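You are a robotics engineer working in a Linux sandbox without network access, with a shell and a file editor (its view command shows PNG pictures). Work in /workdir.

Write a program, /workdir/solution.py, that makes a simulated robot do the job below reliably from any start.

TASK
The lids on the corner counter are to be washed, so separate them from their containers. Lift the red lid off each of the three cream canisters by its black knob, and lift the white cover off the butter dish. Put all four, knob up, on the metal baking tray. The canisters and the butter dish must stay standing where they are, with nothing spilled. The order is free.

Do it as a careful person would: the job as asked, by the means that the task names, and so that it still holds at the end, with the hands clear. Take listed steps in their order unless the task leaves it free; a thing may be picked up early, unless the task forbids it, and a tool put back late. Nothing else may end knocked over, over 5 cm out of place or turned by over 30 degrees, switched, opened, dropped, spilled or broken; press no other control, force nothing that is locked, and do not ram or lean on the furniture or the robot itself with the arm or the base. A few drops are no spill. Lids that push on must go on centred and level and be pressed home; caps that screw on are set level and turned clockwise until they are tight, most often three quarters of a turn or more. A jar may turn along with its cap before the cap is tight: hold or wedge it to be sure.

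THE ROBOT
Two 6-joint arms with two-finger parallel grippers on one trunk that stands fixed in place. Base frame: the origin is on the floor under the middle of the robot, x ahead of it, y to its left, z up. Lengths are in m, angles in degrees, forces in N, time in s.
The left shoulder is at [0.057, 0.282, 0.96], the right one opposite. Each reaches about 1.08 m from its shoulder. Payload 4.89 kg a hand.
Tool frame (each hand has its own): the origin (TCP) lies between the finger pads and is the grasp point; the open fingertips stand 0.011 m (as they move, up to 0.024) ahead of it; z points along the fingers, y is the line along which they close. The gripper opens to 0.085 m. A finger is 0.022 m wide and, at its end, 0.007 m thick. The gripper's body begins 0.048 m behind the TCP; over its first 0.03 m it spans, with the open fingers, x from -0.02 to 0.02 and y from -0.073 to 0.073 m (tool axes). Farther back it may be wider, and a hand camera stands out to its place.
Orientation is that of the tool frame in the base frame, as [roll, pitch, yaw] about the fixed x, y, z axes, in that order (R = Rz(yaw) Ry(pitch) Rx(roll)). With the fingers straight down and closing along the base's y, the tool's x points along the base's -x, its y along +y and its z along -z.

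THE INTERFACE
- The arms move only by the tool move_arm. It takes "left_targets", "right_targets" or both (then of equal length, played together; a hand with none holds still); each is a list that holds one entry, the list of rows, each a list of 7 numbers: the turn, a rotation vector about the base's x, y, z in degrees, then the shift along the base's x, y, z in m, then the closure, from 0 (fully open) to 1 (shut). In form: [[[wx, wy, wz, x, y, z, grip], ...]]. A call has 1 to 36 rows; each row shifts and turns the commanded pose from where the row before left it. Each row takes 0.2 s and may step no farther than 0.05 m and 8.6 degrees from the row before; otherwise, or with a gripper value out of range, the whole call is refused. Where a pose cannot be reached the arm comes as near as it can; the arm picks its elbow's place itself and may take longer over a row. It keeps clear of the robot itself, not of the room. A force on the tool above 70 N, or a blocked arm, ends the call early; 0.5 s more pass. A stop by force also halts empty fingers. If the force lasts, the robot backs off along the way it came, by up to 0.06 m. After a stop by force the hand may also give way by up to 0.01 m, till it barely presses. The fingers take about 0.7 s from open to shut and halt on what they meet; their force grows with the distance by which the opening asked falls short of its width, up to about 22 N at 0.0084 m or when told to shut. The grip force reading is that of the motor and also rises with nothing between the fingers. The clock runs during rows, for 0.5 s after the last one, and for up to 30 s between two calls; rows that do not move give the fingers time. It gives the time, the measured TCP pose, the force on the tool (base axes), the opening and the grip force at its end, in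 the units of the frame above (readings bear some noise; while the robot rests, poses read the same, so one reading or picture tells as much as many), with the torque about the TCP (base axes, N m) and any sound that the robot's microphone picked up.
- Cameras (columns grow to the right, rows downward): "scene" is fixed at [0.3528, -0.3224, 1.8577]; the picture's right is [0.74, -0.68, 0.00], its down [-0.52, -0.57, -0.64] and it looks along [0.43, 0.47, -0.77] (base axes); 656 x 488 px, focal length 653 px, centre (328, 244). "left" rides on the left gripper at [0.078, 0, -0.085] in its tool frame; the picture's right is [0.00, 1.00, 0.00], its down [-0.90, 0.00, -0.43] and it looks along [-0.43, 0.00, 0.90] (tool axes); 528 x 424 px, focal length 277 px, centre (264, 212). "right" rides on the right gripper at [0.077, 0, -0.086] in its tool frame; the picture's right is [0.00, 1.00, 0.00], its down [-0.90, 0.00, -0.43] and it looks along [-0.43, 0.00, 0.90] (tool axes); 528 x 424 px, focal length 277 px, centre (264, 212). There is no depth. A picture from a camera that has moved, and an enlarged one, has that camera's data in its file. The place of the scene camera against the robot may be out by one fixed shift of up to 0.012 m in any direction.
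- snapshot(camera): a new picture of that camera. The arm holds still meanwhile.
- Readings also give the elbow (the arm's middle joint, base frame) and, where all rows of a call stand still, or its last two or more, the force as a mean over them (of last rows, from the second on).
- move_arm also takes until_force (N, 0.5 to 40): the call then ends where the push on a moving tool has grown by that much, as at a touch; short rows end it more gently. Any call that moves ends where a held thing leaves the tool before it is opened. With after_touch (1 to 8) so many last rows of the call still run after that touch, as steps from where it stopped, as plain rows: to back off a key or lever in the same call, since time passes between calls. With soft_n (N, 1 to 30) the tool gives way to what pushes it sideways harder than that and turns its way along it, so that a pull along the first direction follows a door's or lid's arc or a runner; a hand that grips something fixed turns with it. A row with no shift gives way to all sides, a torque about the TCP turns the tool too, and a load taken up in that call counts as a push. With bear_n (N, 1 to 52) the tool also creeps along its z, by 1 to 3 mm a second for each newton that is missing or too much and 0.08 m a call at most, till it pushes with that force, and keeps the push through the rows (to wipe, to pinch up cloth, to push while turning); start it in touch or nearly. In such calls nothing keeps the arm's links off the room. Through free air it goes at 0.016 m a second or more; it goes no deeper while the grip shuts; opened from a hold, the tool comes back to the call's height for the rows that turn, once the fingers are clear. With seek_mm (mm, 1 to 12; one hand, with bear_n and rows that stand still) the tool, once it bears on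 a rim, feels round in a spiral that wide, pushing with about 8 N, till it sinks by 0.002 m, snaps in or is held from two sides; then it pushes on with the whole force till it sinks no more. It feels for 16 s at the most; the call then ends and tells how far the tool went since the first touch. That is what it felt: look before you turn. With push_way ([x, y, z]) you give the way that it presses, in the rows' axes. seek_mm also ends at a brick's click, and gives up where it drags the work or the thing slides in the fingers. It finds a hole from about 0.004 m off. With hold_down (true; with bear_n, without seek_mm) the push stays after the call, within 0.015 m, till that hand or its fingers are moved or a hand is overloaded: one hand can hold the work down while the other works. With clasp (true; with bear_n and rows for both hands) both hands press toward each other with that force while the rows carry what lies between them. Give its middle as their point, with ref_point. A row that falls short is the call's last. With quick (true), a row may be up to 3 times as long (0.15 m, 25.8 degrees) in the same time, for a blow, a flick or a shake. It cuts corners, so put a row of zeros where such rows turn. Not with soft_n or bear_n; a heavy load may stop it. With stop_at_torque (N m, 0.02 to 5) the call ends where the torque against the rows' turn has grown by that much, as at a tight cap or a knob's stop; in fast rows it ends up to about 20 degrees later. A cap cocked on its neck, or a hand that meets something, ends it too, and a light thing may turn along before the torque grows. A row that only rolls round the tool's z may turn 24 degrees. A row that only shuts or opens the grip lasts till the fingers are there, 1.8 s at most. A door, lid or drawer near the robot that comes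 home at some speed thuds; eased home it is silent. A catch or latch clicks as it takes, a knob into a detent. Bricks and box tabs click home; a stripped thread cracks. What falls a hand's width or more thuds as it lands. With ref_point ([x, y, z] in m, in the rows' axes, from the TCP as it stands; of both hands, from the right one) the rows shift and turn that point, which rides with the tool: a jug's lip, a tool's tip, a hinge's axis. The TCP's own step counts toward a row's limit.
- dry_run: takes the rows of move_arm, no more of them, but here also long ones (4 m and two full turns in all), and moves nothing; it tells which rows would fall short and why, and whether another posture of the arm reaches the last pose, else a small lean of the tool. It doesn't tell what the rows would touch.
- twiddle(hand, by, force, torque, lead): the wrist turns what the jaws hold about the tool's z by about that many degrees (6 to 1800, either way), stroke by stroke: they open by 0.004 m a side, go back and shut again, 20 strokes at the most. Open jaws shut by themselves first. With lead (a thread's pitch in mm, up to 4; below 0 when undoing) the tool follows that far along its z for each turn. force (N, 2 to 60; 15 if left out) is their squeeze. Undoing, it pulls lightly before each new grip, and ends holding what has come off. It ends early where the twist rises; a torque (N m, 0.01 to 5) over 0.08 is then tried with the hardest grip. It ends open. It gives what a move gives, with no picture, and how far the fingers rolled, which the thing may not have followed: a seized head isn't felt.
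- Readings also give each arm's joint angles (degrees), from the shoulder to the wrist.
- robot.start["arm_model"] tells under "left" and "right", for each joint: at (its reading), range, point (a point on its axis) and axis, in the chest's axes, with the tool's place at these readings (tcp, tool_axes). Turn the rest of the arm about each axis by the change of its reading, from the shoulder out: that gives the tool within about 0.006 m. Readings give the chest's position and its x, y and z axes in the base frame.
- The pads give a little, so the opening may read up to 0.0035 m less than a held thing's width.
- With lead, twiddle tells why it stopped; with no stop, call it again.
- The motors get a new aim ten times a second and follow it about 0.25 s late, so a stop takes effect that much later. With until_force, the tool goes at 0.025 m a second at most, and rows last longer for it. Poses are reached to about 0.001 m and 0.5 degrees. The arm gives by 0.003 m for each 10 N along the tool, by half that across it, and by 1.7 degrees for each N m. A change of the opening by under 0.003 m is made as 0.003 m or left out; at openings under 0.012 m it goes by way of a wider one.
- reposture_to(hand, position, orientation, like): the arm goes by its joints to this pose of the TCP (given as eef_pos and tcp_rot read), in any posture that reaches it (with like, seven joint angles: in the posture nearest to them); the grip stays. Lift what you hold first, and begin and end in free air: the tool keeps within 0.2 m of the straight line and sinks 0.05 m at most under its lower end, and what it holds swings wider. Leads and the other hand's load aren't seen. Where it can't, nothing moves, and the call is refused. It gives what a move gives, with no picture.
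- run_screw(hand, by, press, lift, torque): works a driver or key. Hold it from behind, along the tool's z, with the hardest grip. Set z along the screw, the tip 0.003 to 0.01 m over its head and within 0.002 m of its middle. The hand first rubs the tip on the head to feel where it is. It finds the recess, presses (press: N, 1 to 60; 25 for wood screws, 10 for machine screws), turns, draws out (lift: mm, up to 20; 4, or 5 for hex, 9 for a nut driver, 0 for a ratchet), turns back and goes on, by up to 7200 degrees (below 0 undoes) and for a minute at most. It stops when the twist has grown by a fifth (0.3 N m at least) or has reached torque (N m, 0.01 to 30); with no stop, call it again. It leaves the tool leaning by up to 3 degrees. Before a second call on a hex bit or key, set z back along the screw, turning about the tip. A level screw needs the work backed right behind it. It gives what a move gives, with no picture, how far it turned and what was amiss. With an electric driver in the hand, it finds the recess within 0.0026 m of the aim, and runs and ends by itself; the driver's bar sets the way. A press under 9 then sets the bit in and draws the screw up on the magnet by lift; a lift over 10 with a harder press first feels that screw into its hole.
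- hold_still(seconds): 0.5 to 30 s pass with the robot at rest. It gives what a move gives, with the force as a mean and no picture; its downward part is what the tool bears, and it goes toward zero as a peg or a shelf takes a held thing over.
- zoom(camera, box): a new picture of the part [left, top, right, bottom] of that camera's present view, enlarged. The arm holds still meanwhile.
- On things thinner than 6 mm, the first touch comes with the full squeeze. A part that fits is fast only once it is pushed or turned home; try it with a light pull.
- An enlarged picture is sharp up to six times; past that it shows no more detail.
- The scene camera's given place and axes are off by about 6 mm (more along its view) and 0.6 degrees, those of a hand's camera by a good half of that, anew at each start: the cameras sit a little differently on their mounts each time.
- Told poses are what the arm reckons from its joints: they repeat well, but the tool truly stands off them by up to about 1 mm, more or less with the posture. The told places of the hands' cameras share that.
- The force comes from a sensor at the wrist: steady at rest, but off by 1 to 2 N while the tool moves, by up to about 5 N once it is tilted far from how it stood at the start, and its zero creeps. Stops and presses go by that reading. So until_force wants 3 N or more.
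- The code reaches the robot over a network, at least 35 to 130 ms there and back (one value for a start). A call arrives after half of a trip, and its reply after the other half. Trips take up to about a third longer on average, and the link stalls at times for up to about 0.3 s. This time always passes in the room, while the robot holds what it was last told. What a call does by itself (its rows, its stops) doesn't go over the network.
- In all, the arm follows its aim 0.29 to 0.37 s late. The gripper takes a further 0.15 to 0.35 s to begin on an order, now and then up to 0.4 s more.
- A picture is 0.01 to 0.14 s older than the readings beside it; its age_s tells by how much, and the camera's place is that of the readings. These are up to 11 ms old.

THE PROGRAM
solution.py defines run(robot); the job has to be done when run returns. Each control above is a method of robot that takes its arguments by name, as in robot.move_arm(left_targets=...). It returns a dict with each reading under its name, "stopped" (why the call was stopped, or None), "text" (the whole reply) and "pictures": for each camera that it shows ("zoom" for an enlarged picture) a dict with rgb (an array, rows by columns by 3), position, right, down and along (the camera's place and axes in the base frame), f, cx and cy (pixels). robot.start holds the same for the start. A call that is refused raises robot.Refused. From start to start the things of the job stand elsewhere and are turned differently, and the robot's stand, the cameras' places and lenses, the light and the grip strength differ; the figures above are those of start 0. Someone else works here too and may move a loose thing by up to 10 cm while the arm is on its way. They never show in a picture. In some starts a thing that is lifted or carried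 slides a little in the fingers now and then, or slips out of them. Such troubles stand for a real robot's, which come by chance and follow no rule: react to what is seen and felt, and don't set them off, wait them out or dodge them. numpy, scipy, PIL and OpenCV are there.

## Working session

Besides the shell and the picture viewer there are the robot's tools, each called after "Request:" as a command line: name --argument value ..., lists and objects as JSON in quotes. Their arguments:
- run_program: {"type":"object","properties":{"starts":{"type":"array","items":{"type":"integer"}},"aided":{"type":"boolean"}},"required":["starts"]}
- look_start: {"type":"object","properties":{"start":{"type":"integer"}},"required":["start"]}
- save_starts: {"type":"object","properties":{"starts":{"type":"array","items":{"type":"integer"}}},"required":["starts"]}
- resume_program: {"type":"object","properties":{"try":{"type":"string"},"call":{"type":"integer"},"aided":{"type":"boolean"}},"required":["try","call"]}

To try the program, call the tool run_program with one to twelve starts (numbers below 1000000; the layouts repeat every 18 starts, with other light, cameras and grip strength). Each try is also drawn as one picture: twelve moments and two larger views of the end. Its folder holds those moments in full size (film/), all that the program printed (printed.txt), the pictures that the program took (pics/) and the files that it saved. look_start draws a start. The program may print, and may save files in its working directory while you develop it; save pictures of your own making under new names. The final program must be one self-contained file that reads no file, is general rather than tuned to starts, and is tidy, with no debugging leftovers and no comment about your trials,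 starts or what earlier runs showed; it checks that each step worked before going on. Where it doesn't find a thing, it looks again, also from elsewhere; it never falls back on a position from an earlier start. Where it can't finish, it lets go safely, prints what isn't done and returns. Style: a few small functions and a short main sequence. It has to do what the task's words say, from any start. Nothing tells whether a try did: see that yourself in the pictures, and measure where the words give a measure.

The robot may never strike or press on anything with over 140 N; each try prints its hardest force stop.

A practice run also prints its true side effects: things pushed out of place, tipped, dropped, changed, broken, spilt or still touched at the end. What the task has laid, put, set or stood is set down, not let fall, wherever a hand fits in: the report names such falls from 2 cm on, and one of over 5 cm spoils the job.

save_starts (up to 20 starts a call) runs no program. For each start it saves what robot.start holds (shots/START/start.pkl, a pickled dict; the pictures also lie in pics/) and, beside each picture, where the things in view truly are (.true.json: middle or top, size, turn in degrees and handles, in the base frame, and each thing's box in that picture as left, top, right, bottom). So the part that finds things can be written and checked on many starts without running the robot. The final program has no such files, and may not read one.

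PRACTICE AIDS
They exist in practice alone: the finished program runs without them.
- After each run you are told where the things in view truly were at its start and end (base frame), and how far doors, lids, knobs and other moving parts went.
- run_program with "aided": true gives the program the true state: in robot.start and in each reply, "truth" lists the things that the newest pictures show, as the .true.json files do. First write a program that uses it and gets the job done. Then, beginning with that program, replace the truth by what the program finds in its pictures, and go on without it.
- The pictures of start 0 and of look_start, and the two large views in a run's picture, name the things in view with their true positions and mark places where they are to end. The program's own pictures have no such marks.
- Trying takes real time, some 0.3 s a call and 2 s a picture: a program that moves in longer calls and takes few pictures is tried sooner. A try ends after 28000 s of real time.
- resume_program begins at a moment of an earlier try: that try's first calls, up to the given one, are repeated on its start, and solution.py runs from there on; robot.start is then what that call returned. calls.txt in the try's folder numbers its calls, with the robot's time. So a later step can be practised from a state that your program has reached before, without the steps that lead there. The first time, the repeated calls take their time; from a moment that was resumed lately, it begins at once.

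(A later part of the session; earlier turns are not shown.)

```bash
cd /workdir; mkdir -p dev; python3 -c "
import pickle,json,glob,numpy as np
from PIL import Image
for s in range(18):
    seen={}
    for f in glob.glob(f'shots/{s}/pics/*.true.json'):
        for t in json.load(open(f))['things']: seen[t['name']]=t
    print(s,[(k[:9],seen[k]['centre'][:2],seen[k].get('yaw')) for k in sorted(seen) if 'canis' not in k and 'switch' not in k])
for cam in ['scene','right','left']:
  for part in range(2):
    ims=[pickle.load(open(f'shots/{s}/start.pkl','rb'))['pictures'][cam]['rgb'] for s in range(part*9,part*9+9)]
    M=np.vstack([np.hstack(ims[i*3:i*3+3]) for i in range(3)])
    Image.fromarray(M).save(f'dev/m_{cam}{part}.png')
"
```

```text
0 [('baking tr', [0.625, 0.231], -91.0), ('butter di', [0.941, -0.1], -86.0), ('coffee li', [0.63, -0.05], 90.0), ('corn lid', [0.68, 0.5], 90.0), ('desk lamp', [0.925, 0.255], -90.0), ('left frid', [0.413, -0.504], None), ('popcorn l', [0.7, -0.18], 90.0)]
1 [('baking tr', [0.675, 0.17], -90.0), ('butter di', [0.941, -0.15], -86.0), ('coffee li', [0.63, -0.1], 90.0), ('corn lid', [0.68, 0.45], 90.0), ('left frid', [0.413, -0.554], None), ('popcorn l', [0.7, -0.23], 90.0)]
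2 [('baking tr', [0.675, 0.22], -90.0), ('butter di', [0.941, -0.1], -86.0), ('coffee li', [0.63, -0.05], 90.0), ('corn lid', [0.68, 0.5], 90.0), ('desk lamp', [0.925, 0.255], -90.0), ('left frid', [0.413, -0.504], None), ('popcorn l', [0.7, -0.18], 90.0)]
3 [('baking tr', [0.675, 0.17], -90.0), ('butter di', [0.941, -0.15], -86.0), ('coffee li', [0.63, -0.1], 90.0), ('corn lid', [0.68, 0.45], 90.0), ('left frid', [0.413, -0.554], None), ('popcorn l', [0.7, -0.23], 90.0)]
4 [('baking tr', [0.675, 0.22], -90.0), ('butter di', [0.941, -0.1], -86.0), ('coffee li', [0.63, -0.05], 90.0), ('corn lid', [0.68, 0.5], 90.0), ('left frid', [0.413, -0.504], None), ('popcorn l', [0.7, -0.18], 90.0)]
5 [('baking tr', [0.675, 0.17], -90.0), ('butter di', [0.941, -0.15], -86.0), ('coffee li', [0.63, -0.1], 90.0), ('corn lid', [0.68, 0.45], 90.0), ('left frid', [0.413, -0.554], None), ('popcorn l', [0.7, -0.23], 90.0)]
6 [('baking tr', [0.675, 0.22], -90.0), ('butter di', [0.941, -0.1], -86.0), ('coffee li', [0.63, -0.05], 90.0), ('corn lid', [0.68, 0.5], 90.0), ('left frid', [0.413, -0.504], None), ('popcorn l', [0.7, -0.18], 90.0)]
7 [('baking tr', [0.675, 0.22], -90.0), ('butter di', [0.941, -0.1], -86.0), ('coffee li', [0.63, -0.05], 90.0), ('corn lid', [0.68, 0.5], 90.0), ('left frid', [0.413, -0.504], None), ('popcorn l', [0.7, -0.18], 90.0)]
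8 [('baking tr', [0.675, 0.22], -90.0), ('butter di', [0.941, -0.1], -86.0), ('coffee li', [0.63, -0.05], 90.0), ('corn lid', [0.68, 0.5], 90.0), ('desk lamp', [0.925, 0.255], -90.0), ('left frid', [0.413, -0.504], None), ('popcorn l', [0.7, -0.18], 90.0)]
9 [('baking tr', [0.675, 0.22], -90.0), ('butter di', [0.941, -0.1], -86.0), ('coffee li', [0.63, -0.05], 90.0), ('corn lid', [0.68, 0.5], 90.0), ('left frid', [0.413, -0.504], None), ('popcorn l', [0.7, -0.18], 90.0)]
10 [('baking tr', [0.675, 0.22], -90.0), ('butter di', [0.941, -0.1], -86.0), ('coffee li', [0.63, -0.05], 90.0), ('corn lid', [0.68, 0.5], 90.0), ('left frid', [0.413, -0.504], None), ('popcorn l', [0.7, -0.18], 90.0)]
11 [('baking tr', [0.675, 0.22], -90.0), ('butter di', [0.941, -0.1], -86.0), ('coffee li', [0.63, -0.05], 90.0), ('corn lid', [0.68, 0.5], 90.0), ('desk lamp', [0.924, 0.255], -90.0), ('left frid', [0.413, -0.504], None), ('popcorn l', [0.7, -0.18], 90.0)]
12 [('baking tr', [0.675, 0.22], -90.0), ('butter di', [0.941, -0.1], -86.0), ('coffee li', [0.63, -0.05], 90.0), ('corn lid', [0.68, 0.5], 90.0), ('left frid', [0.413, -0.504], None), ('popcorn l', [0.7, -0.18], 90.0)]
13 [('baking tr', [0.675, 0.22], -90.0), ('butter di', [0.941, -0.1], -86.0), ('coffee li', [0.63, -0.05], 90.0), ('corn lid', [0.68, 0.5], 90.0), ('left frid', [0.413, -0.504], None), ('popcorn l', [0.7, -0.18], 90.0)]
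14 [('baking tr', [0.675, 0.22], -90.0), ('butter di', [0.941, -0.1], -86.0), ('coffee li', [0.63, -0.05], 90.0), ('corn lid', [0.68, 0.5], 90.0), ('left frid', [0.413, -0.504], None), ('popcorn l', [0.7, -0.18], 90.0)]
15 [('baking tr', [0.675, 0.22], -90.0), ('butter di', [0.941, -0.1], -86.0), ('coffee li', [0.63, -0.05], 90.0), ('corn lid', [0.68, 0.5], 90.0), ('left frid', [0.413, -0.504], None), ('popcorn l', [0.7, -0.18], 90.0)]
16 [('baking tr', [0.675, 0.22], -90.0), ('butter di', [0.941, -0.1], -86.0), ('coffee li', [0.63, -0.05], 90.0), ('corn lid', [0.68, 0.5], 90.0), ('desk lamp', [0.925, 0.255], -90.0), ('left frid', [0.413, -0.504], None), ('popcorn l', [0.7, -0.18], 90.0)]
17 [('baking tr', [0.675, 0.22], -90.0), ('butter di', [0.941, -0.1], -86.0), ('coffee li', [0.63, -0.05], 90.0), ('corn lid', [0.68, 0.5], 90.0), ('corner le', [0.711, 0.409], None), ('desk lamp', [0.925, 0.255], -90.0), ('left frid', [0.413, -0.504], None), ('old green', [0.901, 0.53], -90.0), ('popcorn l', [0.7, -0.18], 90.0)]
```

View /workdir/dev/m_scene0.png

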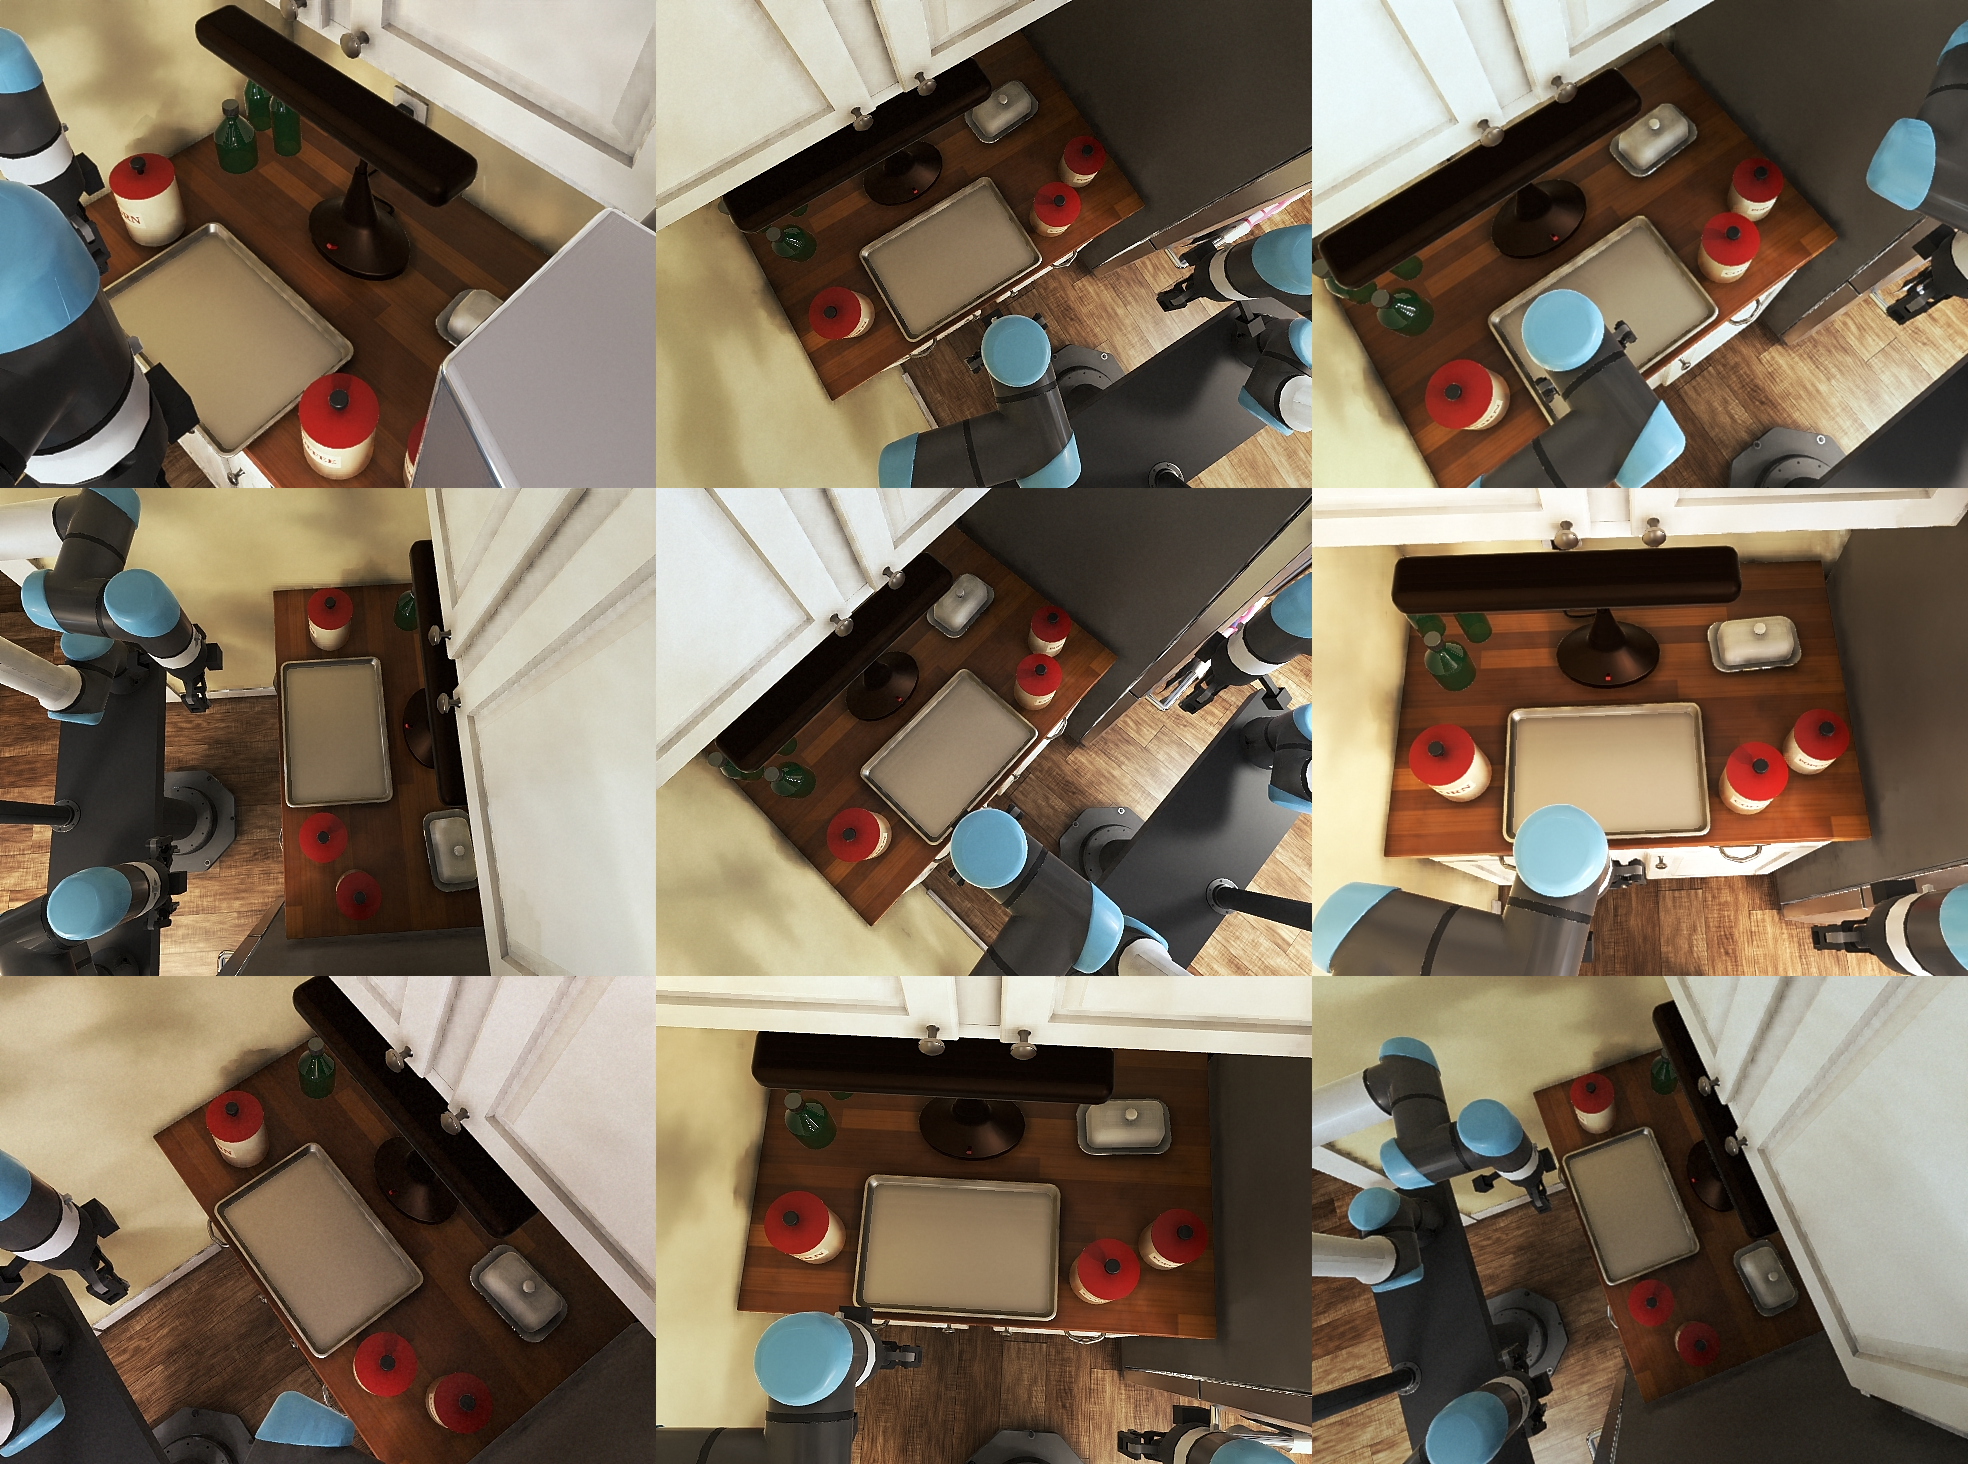

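View /workdir/dev/m_right0.png

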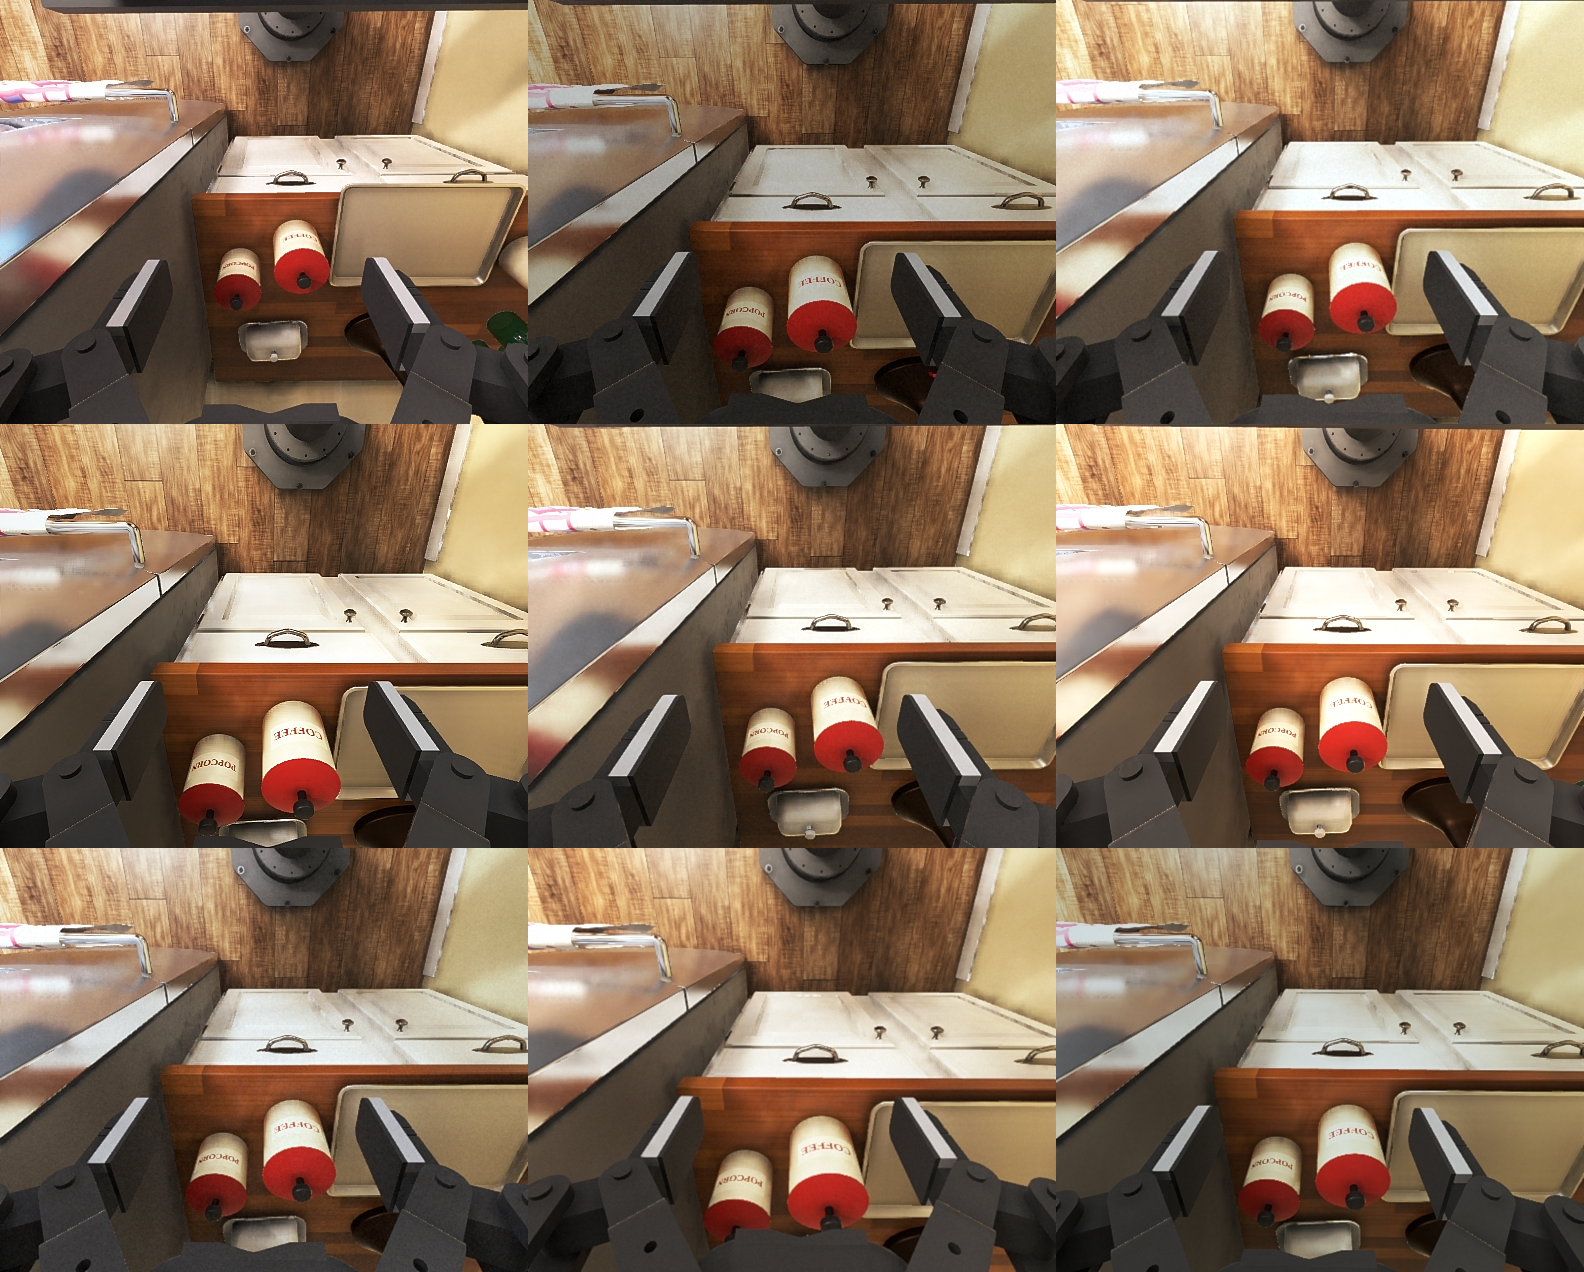

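View /workdir/dev/m_scene1.png

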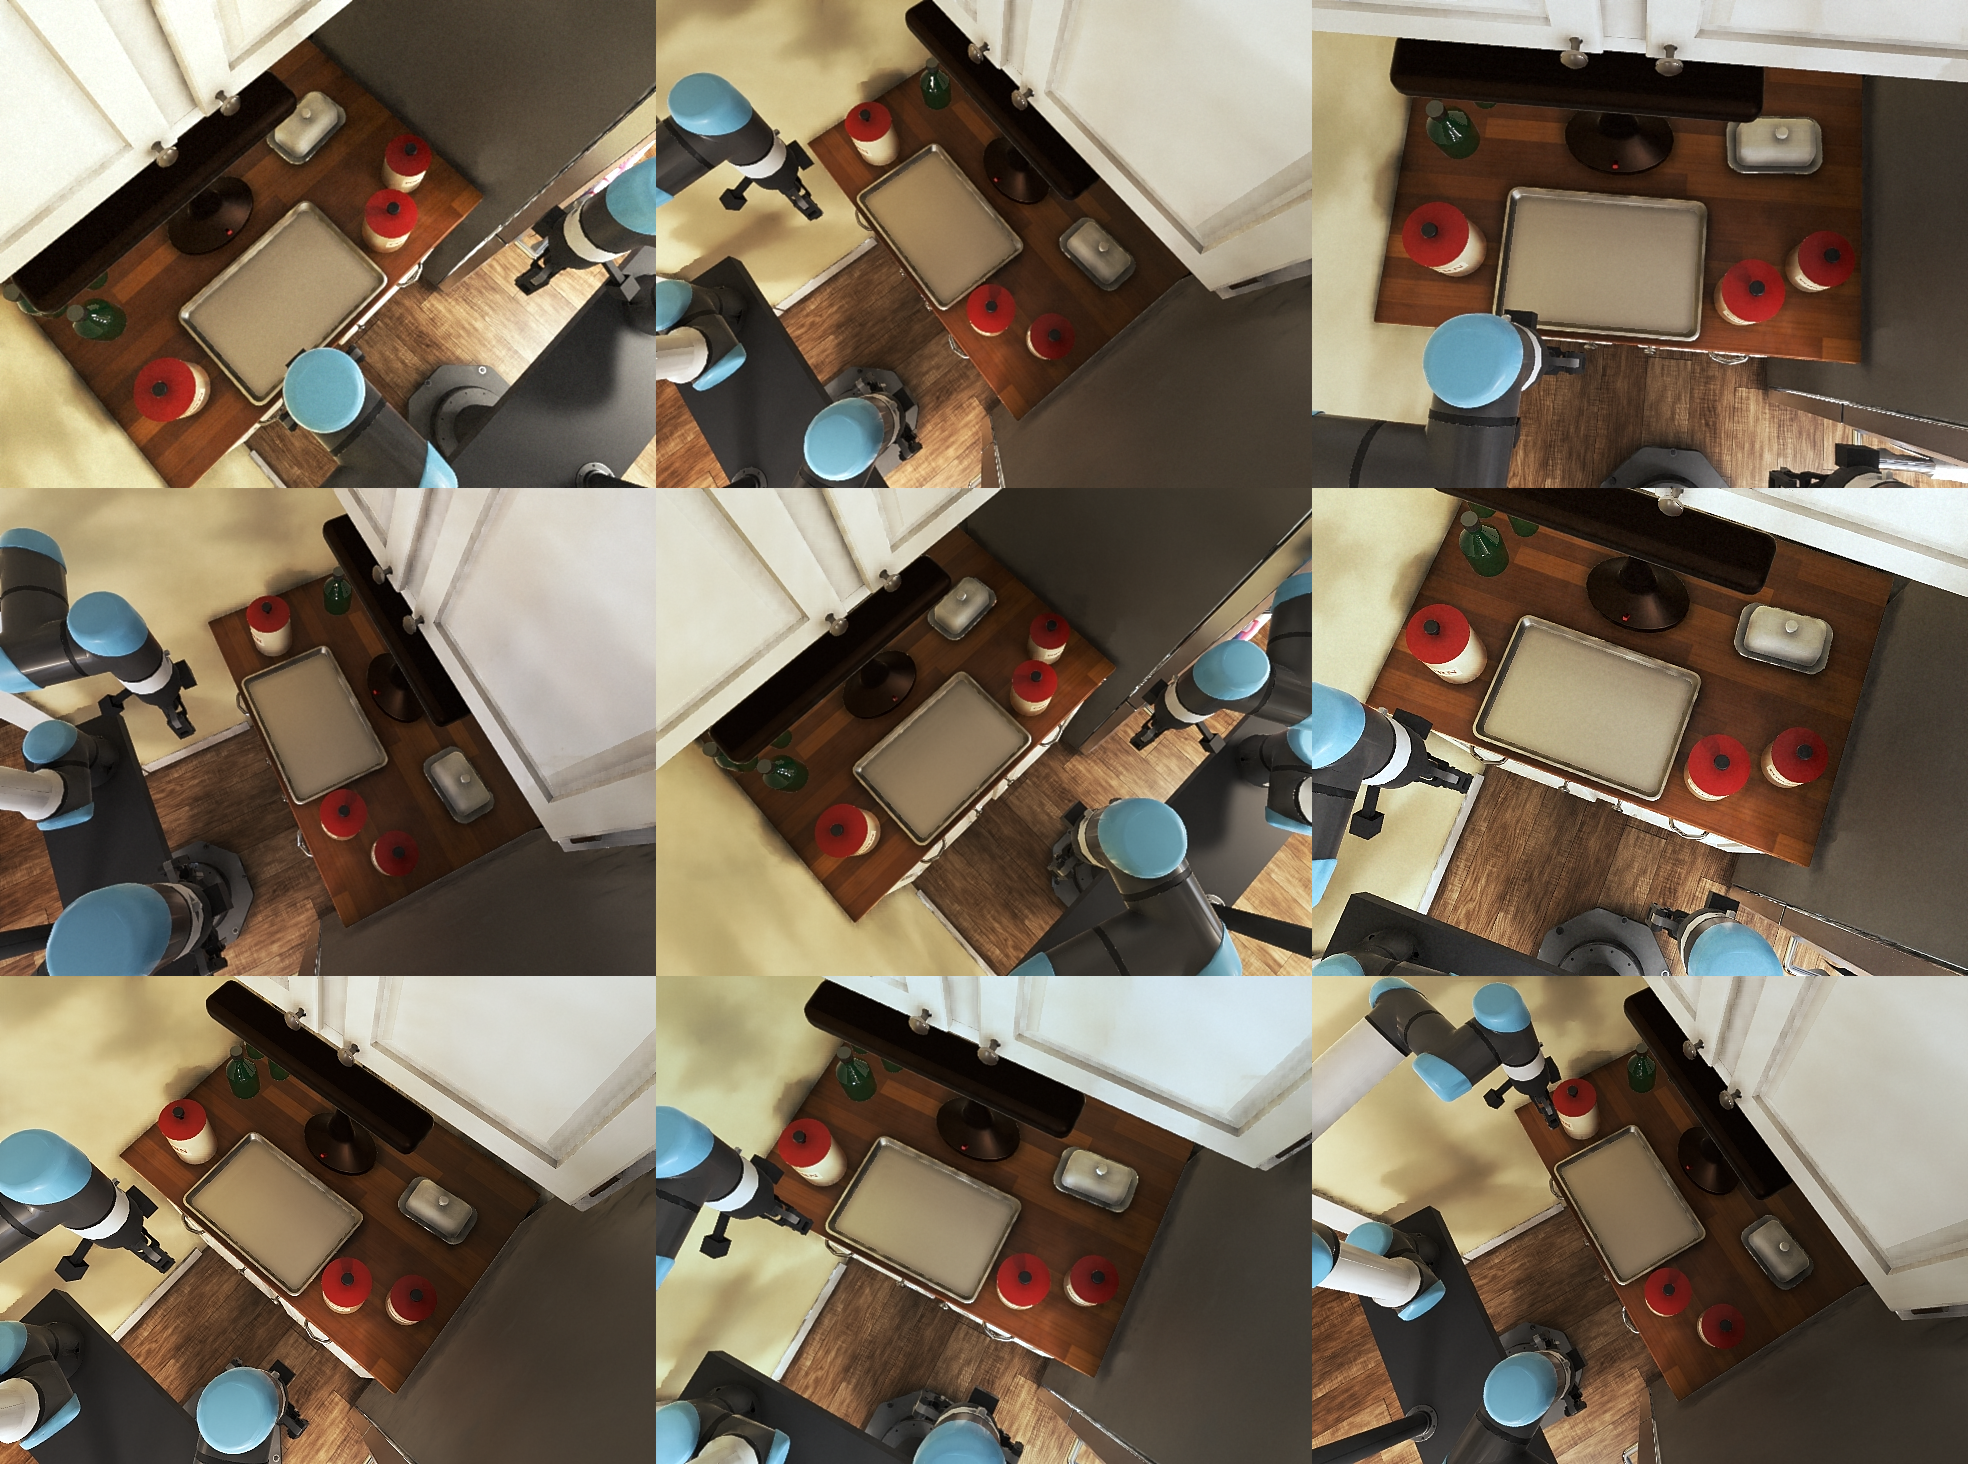

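View /workdir/dev/m_left0.png

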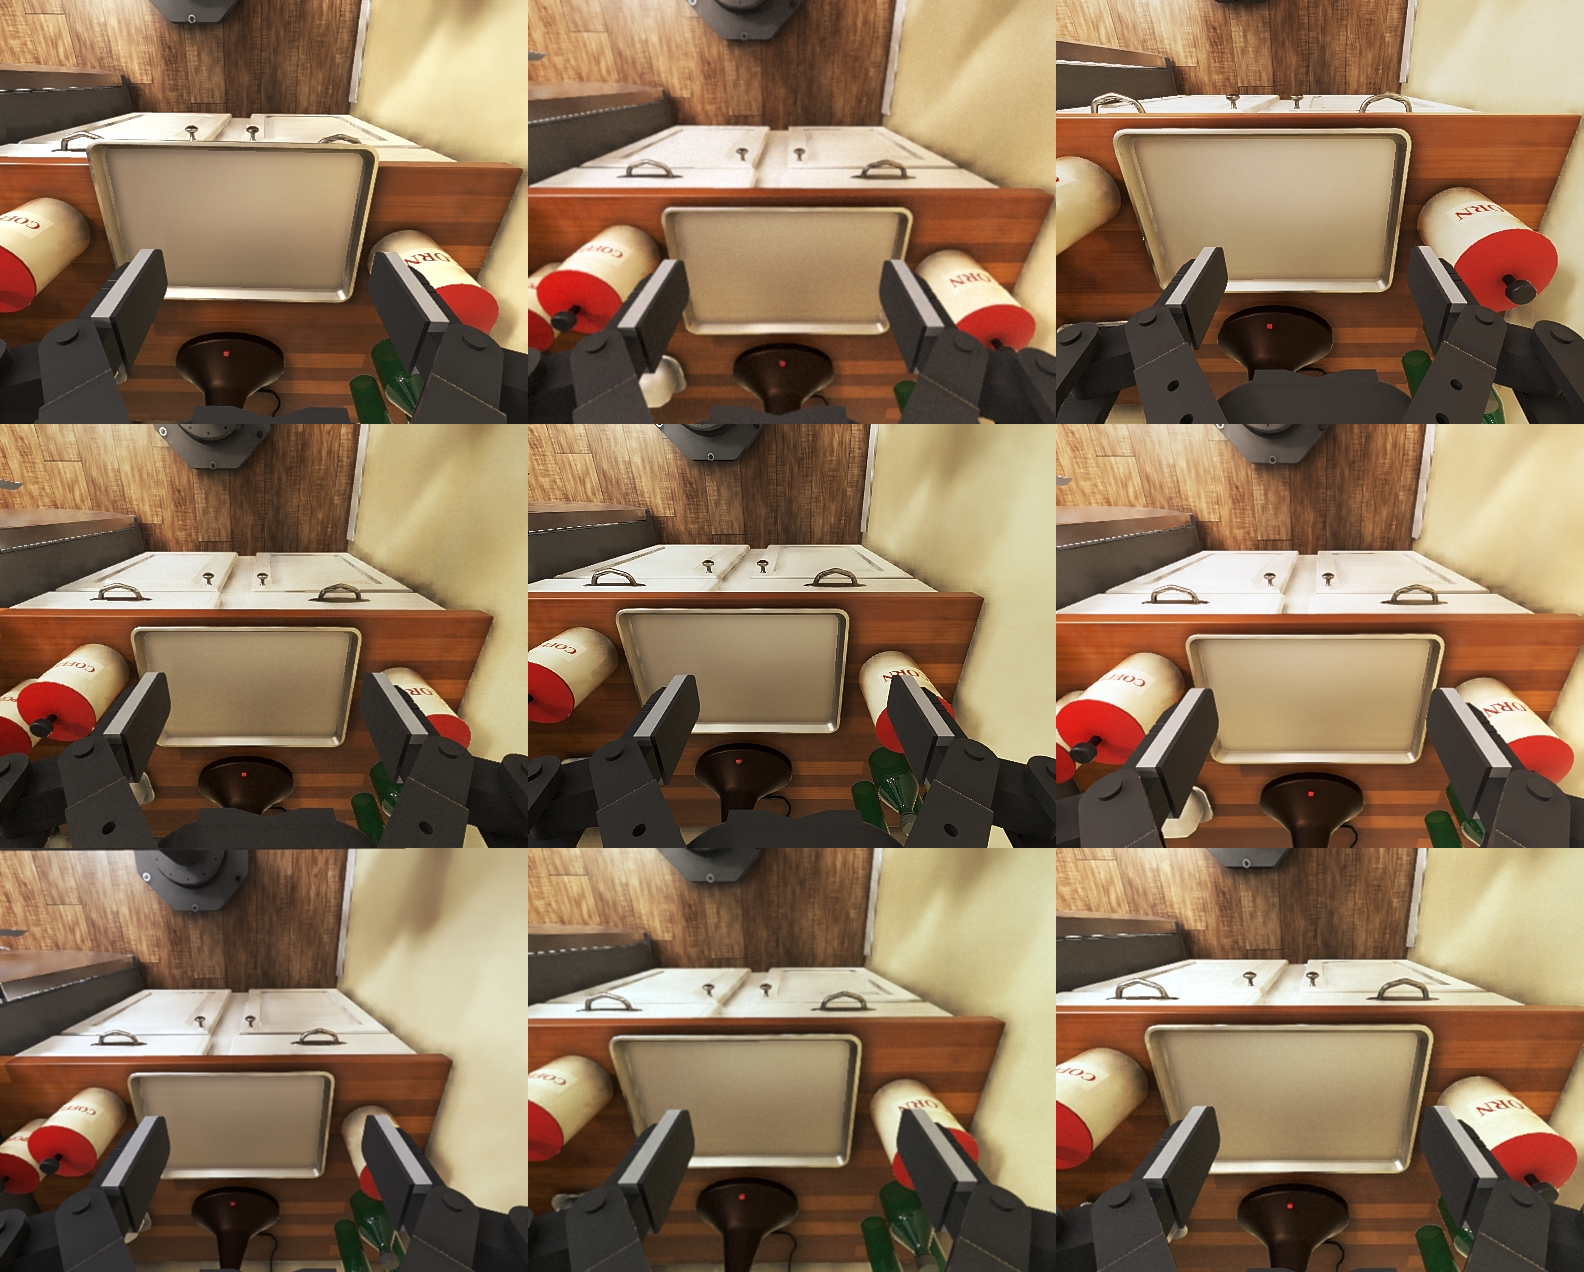

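```bash
cd /workdir; cat shots/17/pics/*.true.json | python3 -c "
import sys,re
s=sys.stdin.read()
for m in re.findall(r'\{\"name\": \"(?:corner|old)[^}]*\}',s): print(m)"
```

```text
{"name": "old green bottle", "centre": [0.901, 0.53, 0.985], "size": [0.084, 0.084, 0.15], "yaw": -90.0, "tilt": 0, "foot_top_z": [0.91, 1.06], "box": [304, 300, 363, 409]}
{"name": "corner left drawer", "centre": [0.711, 0.409, 0.773], "handles": [[0.511, 0.409, 0.785]], "moves": "slides", "axis": [-1.0, 0.0, 0.0], "now": 0.0, "shut_open": [0.0, 0.345], "box": [233, 73, 287, 91]}
{"name": "old green bottle", "centre": [0.901, 0.53, 0.985], "size": [0.084, 0.084, 0.15], "yaw": -90.0, "tilt": 0, "foot_top_z": [0.91, 1.06]}
{"name": "corner left drawer", "centre": [0.711, 0.409, 0.773], "handles": [[0.511, 0.409, 0.785]], "moves": "slides", "axis": [-1.0, 0.0, 0.0], "now": 0.0, "shut_open": [0.0, 0.345], "box": [396, 196, 528, 231]}
{"name": "old green bottle", "centre": [0.901, 0.53, 0.985], "size": [0.084, 0.084, 0.15], "yaw": -90.0, "tilt": 0, "foot_top_z": [0.91, 1.06], "box": [315, 67, 345, 117]}
{"name": "corner left drawer", "centre": [0.711, 0.409, 0.773], "handles": [[0.511, 0.409, 0.785]], "moves": "slides", "axis": [-1.0, 0.0, 0.0], "now": 0.0, "shut_open": [0.0, 0.345], "box": [237, 201, 252, 224]}
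```

Request:
save_starts --starts '[18,19,20,21,22,23,24,25,26,27,28,29,30,31,32,33,34,35,36,37]'

```text
shots/18: start.pkl, pics/000_scene.true.json, pics/000_right.true.json, pics/000_left.true.json
shots/19: start.pkl, pics/000_scene.true.json, pics/000_right.true.json, pics/000_left.true.json
shots/20: start.pkl, pics/000_scene.true.json, pics/000_right.true.json, pics/000_left.true.json
shots/21: start.pkl, pics/000_scene.true.json, pics/000_right.true.json, pics/000_left.true.json
shots/22: start.pkl, pics/000_scene.true.json, pics/000_right.true.json, pics/000_left.true.json
shots/23: start.pkl, pics/000_scene.true.json, pics/000_right.true.json, pics/000_left.true.json
shots/24: start.pkl, pics/000_scene.true.json, pics/000_right.true.json, pics/000_left.true.json
shots/25: start.pkl, pics/000_scene.true.json, pics/000_right.true.json, pics/000_left.true.json
shots/26: start.pkl, pics/000_scene.true.json, pics/000_right.true.json, pics/000_left.true.json
shots/27: start.pkl, pics/000_scene.true.json, pics/000_right.true.json, pics/000_left.true.json
shots/28: start.pkl, pics/000_scene.true.json, pics/000_right.true.json, pics/000_left.true.json
shots/29: start.pkl, pics/000_scene.true.json, pics/000_right.true.json, pics/000_left.true.json
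shots/30: start.pkl, pics/000_scene.true.json, pics/000_right.true.json, pics/000_left.true.json
shots/31: start.pkl, pics/000_scene.true.json, pics/000_right.true.json, pics/000_left.true.json
shots/32: start.pkl, pics/000_scene.true.json, pics/000_right.true.json, pics/000_left.true.json
shots/33: start.pkl, pics/000_scene.true.json, pics/000_right.true.json, pics/000_left.true.json
shots/34: start.pkl, pics/000_scene.true.json, pics/000_right.true.json, pics/000_left.true.json
shots/35: start.pkl, pics/000_scene.true.json, pics/000_right.true.json, pics/000_left.true.json
shots/36: start.pkl, pics/000_scene.true.json, pics/000_right.true.json, pics/000_left.true.json
shots/37: start.pkl, pics/000_scene.true.json, pics/000_right.true.json, pics/000_left.true.json
```

```bash
cd /workdir; cat > dev/common.py <<'E'
import pickle,json,glob,numpy as np
from PIL import Image
def start(s): return pickle.load(open(f'/workdir/shots/{s}/start.pkl','rb'))
def truth(s):
    seen={}
    for f in glob.glob(f'/workdir/shots/{s}/pics/*.true.json'):
        for t in json.load(open(f))['things']: seen[t['name']]=t
    return seen
def ray(p,u,v):
    d=np.array(p['along'])+(u-p['cx'])/p['f']*np.array(p['right'])+(v-p['cy'])/p['f']*np.array(p['down'])
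    return d/np.linalg.norm(d)
def proj(p,X):
    d=np.asarray(X,float)-p['position']; z=d@p['along']
    return np.stack([p['cx']+p['f']*(d@p['right'])/z,p['cy']+p['f']*(d@p['down'])/z],-1)
def onz(p,u,v,z,ax=2):
    d=ray(p,u,v); return p['position']+d*(z-p['position'][ax])/d[ax]
def tri(obs):
    A=0;b=0
    for p,u,v in obs:
        d=ray(p,u,v);M=np.eye(3)-np.outer(d,d);A=A+M;b=b+M@p['position']
    X=np.linalg.solve(A,b)
    return X.round(3),[np.round(proj(p,X)-[u,v],1).tolist() for p,u,v in obs]
E
python3 -c "
import sys;sys.path.insert(0,'dev')
from common import *
for s in range(18,38):
    seen=truth(s);d=start(s)
    print(s,[(k[:6],seen[k]['centre'][:2],seen[k].get('yaw')) for k in sorted(seen) if ('lid' in k or 'tray' in k)],d['left_eef_pos'],d['right_eef_pos'],d['pictures']['scene']['position'],d['pictures']['scene']['f'],d['pictures']['left']['f'])
P={s:start(s)['pictures']['scene'] for s in range(18)}
def at(s,U,V):
    return (P[s],U-656*(s%3),V-488*((s%9)//3))
print('knobL',tri([at(2,1491,133),at(4,841,625),at(6,397,1059),at(7,931,1044),at(8,1706,1085),at(9,165,155),at(10,978,52),at(11,1574,55),at(12,381,573),at(13,835,625),at(15,294,1017),at(16,920,1022),at(17,1691,1049)]))
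print('knobR',tri([at(2,1563,89),at(4,893,578),at(6,453,1119),at(7,1023,1046),at(8,1733,1145),at(9,228,103),at(10,1020,99),at(11,1669,63),at(12,411,624),at(13,889,580),at(15,347,1054),at(16,988,1051),at(17,1729,1098)]))
print('cab corner',tri([at(10,1221,298),at(12,561,851),at(15,1-1+572,1212),at(16,1255,1168),at(17,1897,1318)]))
"

```

```text
18 [('baking', [0.625, 0.231], -91.0), ('butter', [0.941, -0.1], -86.0), ('coffee', [0.63, -0.05], 90.0), ('corn l', [0.68, 0.5], 90.0), ('popcor', [0.7, -0.18], 90.0)] [0.4845, 0.2832, 1.2439] [0.3654, -0.1301, 1.2785] [0.4317 0.0796 1.9855] 562.9 276.7
19 [('baking', [0.675, 0.17], -90.0), ('butter', [0.941, -0.15], -86.0), ('coffee', [0.63, -0.1], 90.0), ('corn l', [0.68, 0.45], 90.0), ('popcor', [0.7, -0.23], 90.0)] [0.4919, 0.269, 1.2459] [0.3652, -0.1316, 1.2364] [0.4723 0.069  1.999 ] 553.7 276.7
20 [('baking', [0.675, 0.22], -90.0), ('butter', [0.941, -0.1], -86.0), ('coffee', [0.63, -0.05], 90.0), ('corn l', [0.68, 0.5], 90.0), ('popcor', [0.7, -0.18], 90.0)] [0.3976, 0.258, 1.2848] [0.3757, -0.097, 1.2864] [0.3578 0.0983 1.9573] 559.0 276.7
21 [('baking', [0.675, 0.17], -90.0), ('butter', [0.941, -0.15], -86.0), ('coffee', [0.63, -0.1], 90.0), ('corn l', [0.68, 0.45], 90.0), ('popcor', [0.7, -0.23], 90.0)] [0.5122, 0.2276, 1.2246] [0.356, -0.1545, 1.2691] [0.0153 0.0138 1.5125] 337.5 276.7
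22 [('baking', [0.675, 0.22], -90.0), ('butter', [0.941, -0.1], -86.0), ('coffee', [0.63, -0.05], 90.0), ('corn l', [0.68, 0.5], 90.0), ('popcor', [0.7, -0.18], 90.0)] [0.4901, 0.2717, 1.2123] [0.3781, -0.0852, 1.2862] [ 0.434  -0.0531  1.9567] 436.9 276.7
23 [('baking', [0.675, 0.17], -90.0), ('butter', [0.941, -0.15], -86.0), ('coffee', [0.63, -0.1], 90.0), ('corn l', [0.68, 0.45], 90.0), ('popcor', [0.7, -0.23], 90.0)] [0.5159, 0.2196, 1.1998] [0.3776, -0.0892, 1.2962] [0.5123 0.1488 2.0024] 539.4 276.7
24 [('baking', [0.675, 0.22], -90.0), ('butter', [0.941, -0.1], -86.0), ('coffee', [0.63, -0.05], 90.0), ('corn l', [0.68, 0.5], 90.0), ('popcor', [0.7, -0.18], 90.0)] [0.481, 0.2875, 1.2226] [0.3679, -0.1229, 1.3773] [0.3337 0.2574 1.9952] 554.1 276.7
25 [('baking', [0.675, 0.22], -90.0), ('butter', [0.941, -0.1], -86.0), ('coffee', [0.63, -0.05], 90.0), ('corn l', [0.68, 0.5], 90.0), ('popcor', [0.7, -0.18], 90.0)] [0.4739, 0.2992, 1.2492] [0.3806, -0.0768, 1.2582] [0.5042 0.2203 1.9985] 455.5 276.7
26 [('baking', [0.675, 0.22], -90.0), ('butter', [0.941, -0.1], -86.0), ('coffee', [0.63, -0.05], 90.0), ('corn l', [0.68, 0.5], 90.0), ('popcor', [0.7, -0.18], 90.0)] [0.291, 0.5592, 1.1943] [0.37, -0.1181, 1.2883] [0.0082 0.0274 1.5035] 259.1 276.7
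27 [('baking', [0.675, 0.22], -90.0), ('butter', [0.941, -0.1], -86.0), ('coffee', [0.63, -0.05], 90.0), ('corn l', [0.68, 0.5], 90.0), ('popcor', [0.7, -0.18], 90.0)] [0.5027, 0.3186, 1.2198] [0.3659, -0.1291, 1.2097] [0.4205 0.0554 1.9794] 571.8 276.7
28 [('baking', [0.675, 0.22], -90.0), ('butter', [0.941, -0.1], -86.0), ('coffee', [0.63, -0.05], 90.0), ('corn l', [0.68, 0.5], 90.0), ('popcor', [0.7, -0.18], 90.0)] [0.498, 0.2575, 1.1874] [0.3675, -0.1248, 1.3769] [ 0.6091 -0.1845  1.9967] 428.3 276.7
29 [('baking', [0.675, 0.22], -90.0), ('butter', [0.941, -0.1], -86.0), ('coffee', [0.63, -0.05], 90.0), ('corn l', [0.68, 0.5], 90.0), ('popcor', [0.7, -0.18], 90.0)] [0.4215, 0.2177, 1.2728] [0.3795, -0.0807, 1.235] [ 0.6303 -0.012   1.9999] 396.3 276.7
30 [('baking', [0.675, 0.22], -90.0), ('butter', [0.941, -0.1], -86.0), ('coffee', [0.63, -0.05], 90.0), ('corn l', [0.68, 0.5], 90.0), ('popcor', [0.7, -0.18], 90.0)] [0.4925, 0.2674, 1.2277] [0.3682, -0.1222, 1.3771] [0.0107 0.0133 1.5027] 316.0 276.7
31 [('baking', [0.675, 0.22], -90.0), ('butter', [0.941, -0.1], -86.0), ('coffee', [0.63, -0.05], 90.0), ('corn l', [0.68, 0.5], 90.0), ('popcor', [0.7, -0.18], 90.0)] [0.4964, 0.2605, 1.2336] [0.3824, -0.0668, 1.2753] [ 0.3646 -0.2537  1.849 ] 540.9 276.7
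32 [('baking', [0.675, 0.22], -90.0), ('butter', [0.941, -0.1], -86.0), ('coffee', [0.63, -0.05], 90.0), ('corn l', [0.68, 0.5], 90.0), ('popcor', [0.7, -0.18], 90.0)] [0.4159, 0.2293, 1.2792] [0.3741, -0.1022, 1.3773] [0.0103 0.0354 1.5132] 250.2 276.7
33 [('baking', [0.675, 0.22], -90.0), ('butter', [0.941, -0.1], -86.0), ('coffee', [0.63, -0.05], 90.0), ('corn l', [0.68, 0.5], 90.0), ('popcor', [0.7, -0.18], 90.0)] [0.4533, 0.3306, 1.2546] [0.3684, -0.1225, 1.3773] [ 0.49   -0.3341  1.8982] 607.3 276.7
34 [('baking', [0.675, 0.22], -90.0), ('butter', [0.941, -0.1], -86.0), ('coffee', [0.63, -0.05], 90.0), ('corn l', [0.68, 0.5], 90.0), ('popcor', [0.7, -0.18], 90.0)] [0.4642, 0.3146, 1.2426] [0.3802, -0.0769, 1.2774] [ 0.5654 -0.0045  1.9948] 356.4 276.7
35 [('baking', [0.675, 0.22], -90.0), ('butter', [0.941, -0.1], -86.0), ('coffee', [0.63, -0.05], 90.0), ('corn l', [0.68, 0.5], 90.0), ('popcor', [0.7, -0.18], 90.0)] [0.5012, 0.2502, 1.1967] [0.3798, -0.0811, 1.2852] [0.5139 0.2307 2.    ] 548.3 276.7
36 [('baking', [0.625, 0.231], -90.0), ('butter', [0.941, -0.1], -86.0), ('coffee', [0.63, -0.05], 90.0), ('corn l', [0.68, 0.5], 90.0), ('popcor', [0.7, -0.18], 90.0)] [0.4665, 0.3107, 1.2643] [0.3777, -0.09, 1.2941] [ 0.5659 -0.1348  1.961 ] 404.6 276.7
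37 [('baking', [0.675, 0.17], -90.0), ('butter', [0.941, -0.15], -86.0), ('coffee', [0.63, -0.1], 90.0), ('corn l', [0.68, 0.45], 90.0), ('popcor', [0.7, -0.23], 90.0)] [0.4112, 0.2366, 1.2717] [0.3686, -0.1211, 1.229] [ 0.5071 -0.0802  1.9847] 422.8 276.7
knobL (array([0.816, 0.231, 1.427]), [[-9.7, -4.3], [-1.3, 3.7], [-3.4, -8.1], [-6.4, -6.2], [0.2, 0.2], [2.8, 1.3], [-5.1, 0.7], [12.2, -3.9], [-0.3, -3.3], [8.9, -0.9], [3.3, 4.3], [-2.8, 6.9], [3.9, 1.9]])
knobR (array([0.816, 0.127, 1.428]), [[-7.3, -3.9], [-2.0, 3.5], [-4.0, -6.7], [-5.5, -3.4], [-0.1, -1.6], [2.6, 1.5], [-2.7, -1.1], [11.5, -4.4], [1.4, -4.7], [8.7, -0.3], [3.9, 3.7], [-3.6, 7.9], [2.6, 3.1]])
cab corner (array([ 0.837, -0.254,  1.405]), [[-6.0, -5.2], [0.8, -7.1], [11.6, 1.9], [-2.8, 6.9], [0.4, 2.9]])
```

```bash
cd /workdir; python3 -c "
import sys;sys.path.insert(0,'dev')
from common import *
ims=[start(s)['pictures']['scene']['rgb'] for s in [21,26,30,32,31,33]]
print([i.shape for i in ims])
Image.fromarray(np.vstack([np.hstack(ims[:3]),np.hstack(ims[3:])])).save('dev/a.png')
d=start(26);print(d['text']); print(d['arm_model']['left'])
"

```

```text
[(488, 656, 3), (488, 656, 3), (488, 656, 3), (488, 656, 3), (488, 656, 3), (488, 656, 3)]
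t: 0.0
left_eef_pos: [0.291, 0.5592, 1.1943]
left_tcp_rot: [180.0, -0.1, 179.9]
left_force: [0.0, 0.0, 0.0]
left_torque: [0.0, 0.0, 0.0]
left_gripper_width: 0.0852
left_finger_force: 0.1
left_joint angles: [-60.8, -34.0, 0.0, 105.6, 71.6, 90.1, -60.8]
left_elbow: [-0.05, 0.2089, 1.3121]
right_eef_pos: [0.37, -0.1181, 1.2883]
right_tcp_rot: [-180.0, -0.1, -180.0]
right_force: [0.0, 0.0, 0.0]
right_torque: [0.0, 0.0, 0.0]
right_gripper_width: 0.0852
right_finger_force: 0.1
right_joint angles: [26.2, 22.4, 0.0, 40.7, 243.0, -90.0, -153.8]
right_elbow: [0.2019, -0.3418, 1.3531]
chest position: [0.0001, -0.0001, 0.96]
chest axes: [[1.0, -0.0002, 0.0], [0.0002, 1.0, 0.0], [0.0, 0.0, 1.0]]
head pan, tilt: [16.2, 40.8]
{'at': [-60.78, -34.02, 0.0, 105.58, 71.57, 90.09, -60.82], 'range': [[-170.0, 170.0], [-95.0, 112.0], [0.0, 0.0], [2.0, 164.0], [-66.0, 273.0], [-170.0, 170.0], [-175.0, 175.0]], 'point': [[0.06, 0.42, 0.0], [0.1804, 0.3526, 0.0], [0.1804, 0.3526, 0.0], [-0.0499, 0.2091, 0.3523], [0.1316, 0.5336, 0.4762], [0.2424, 0.4716, 0.4762], [0.2911, 0.559, 0.3762]], 'axis': [[0.0, 0.0, -1.0], [-0.8728, 0.4881, 0.0], [0.0, 0.0, 0.0], [-0.8728, 0.4881, 0.0], [0.8728, -0.4881, 0.0], [0.4881, 0.8728, 0.0], [0.0013, -0.0008, 1.0]], 'slides': [False, False, False, False, False, False, False], 'tcp': [0.2909, 0.5591, 0.2342], 'tool_axes': [[-1.0, 0.0007, 0.0013], [0.0007, 1.0, 0.0008], [-0.0013, 0.0008, -1.0]]}
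```

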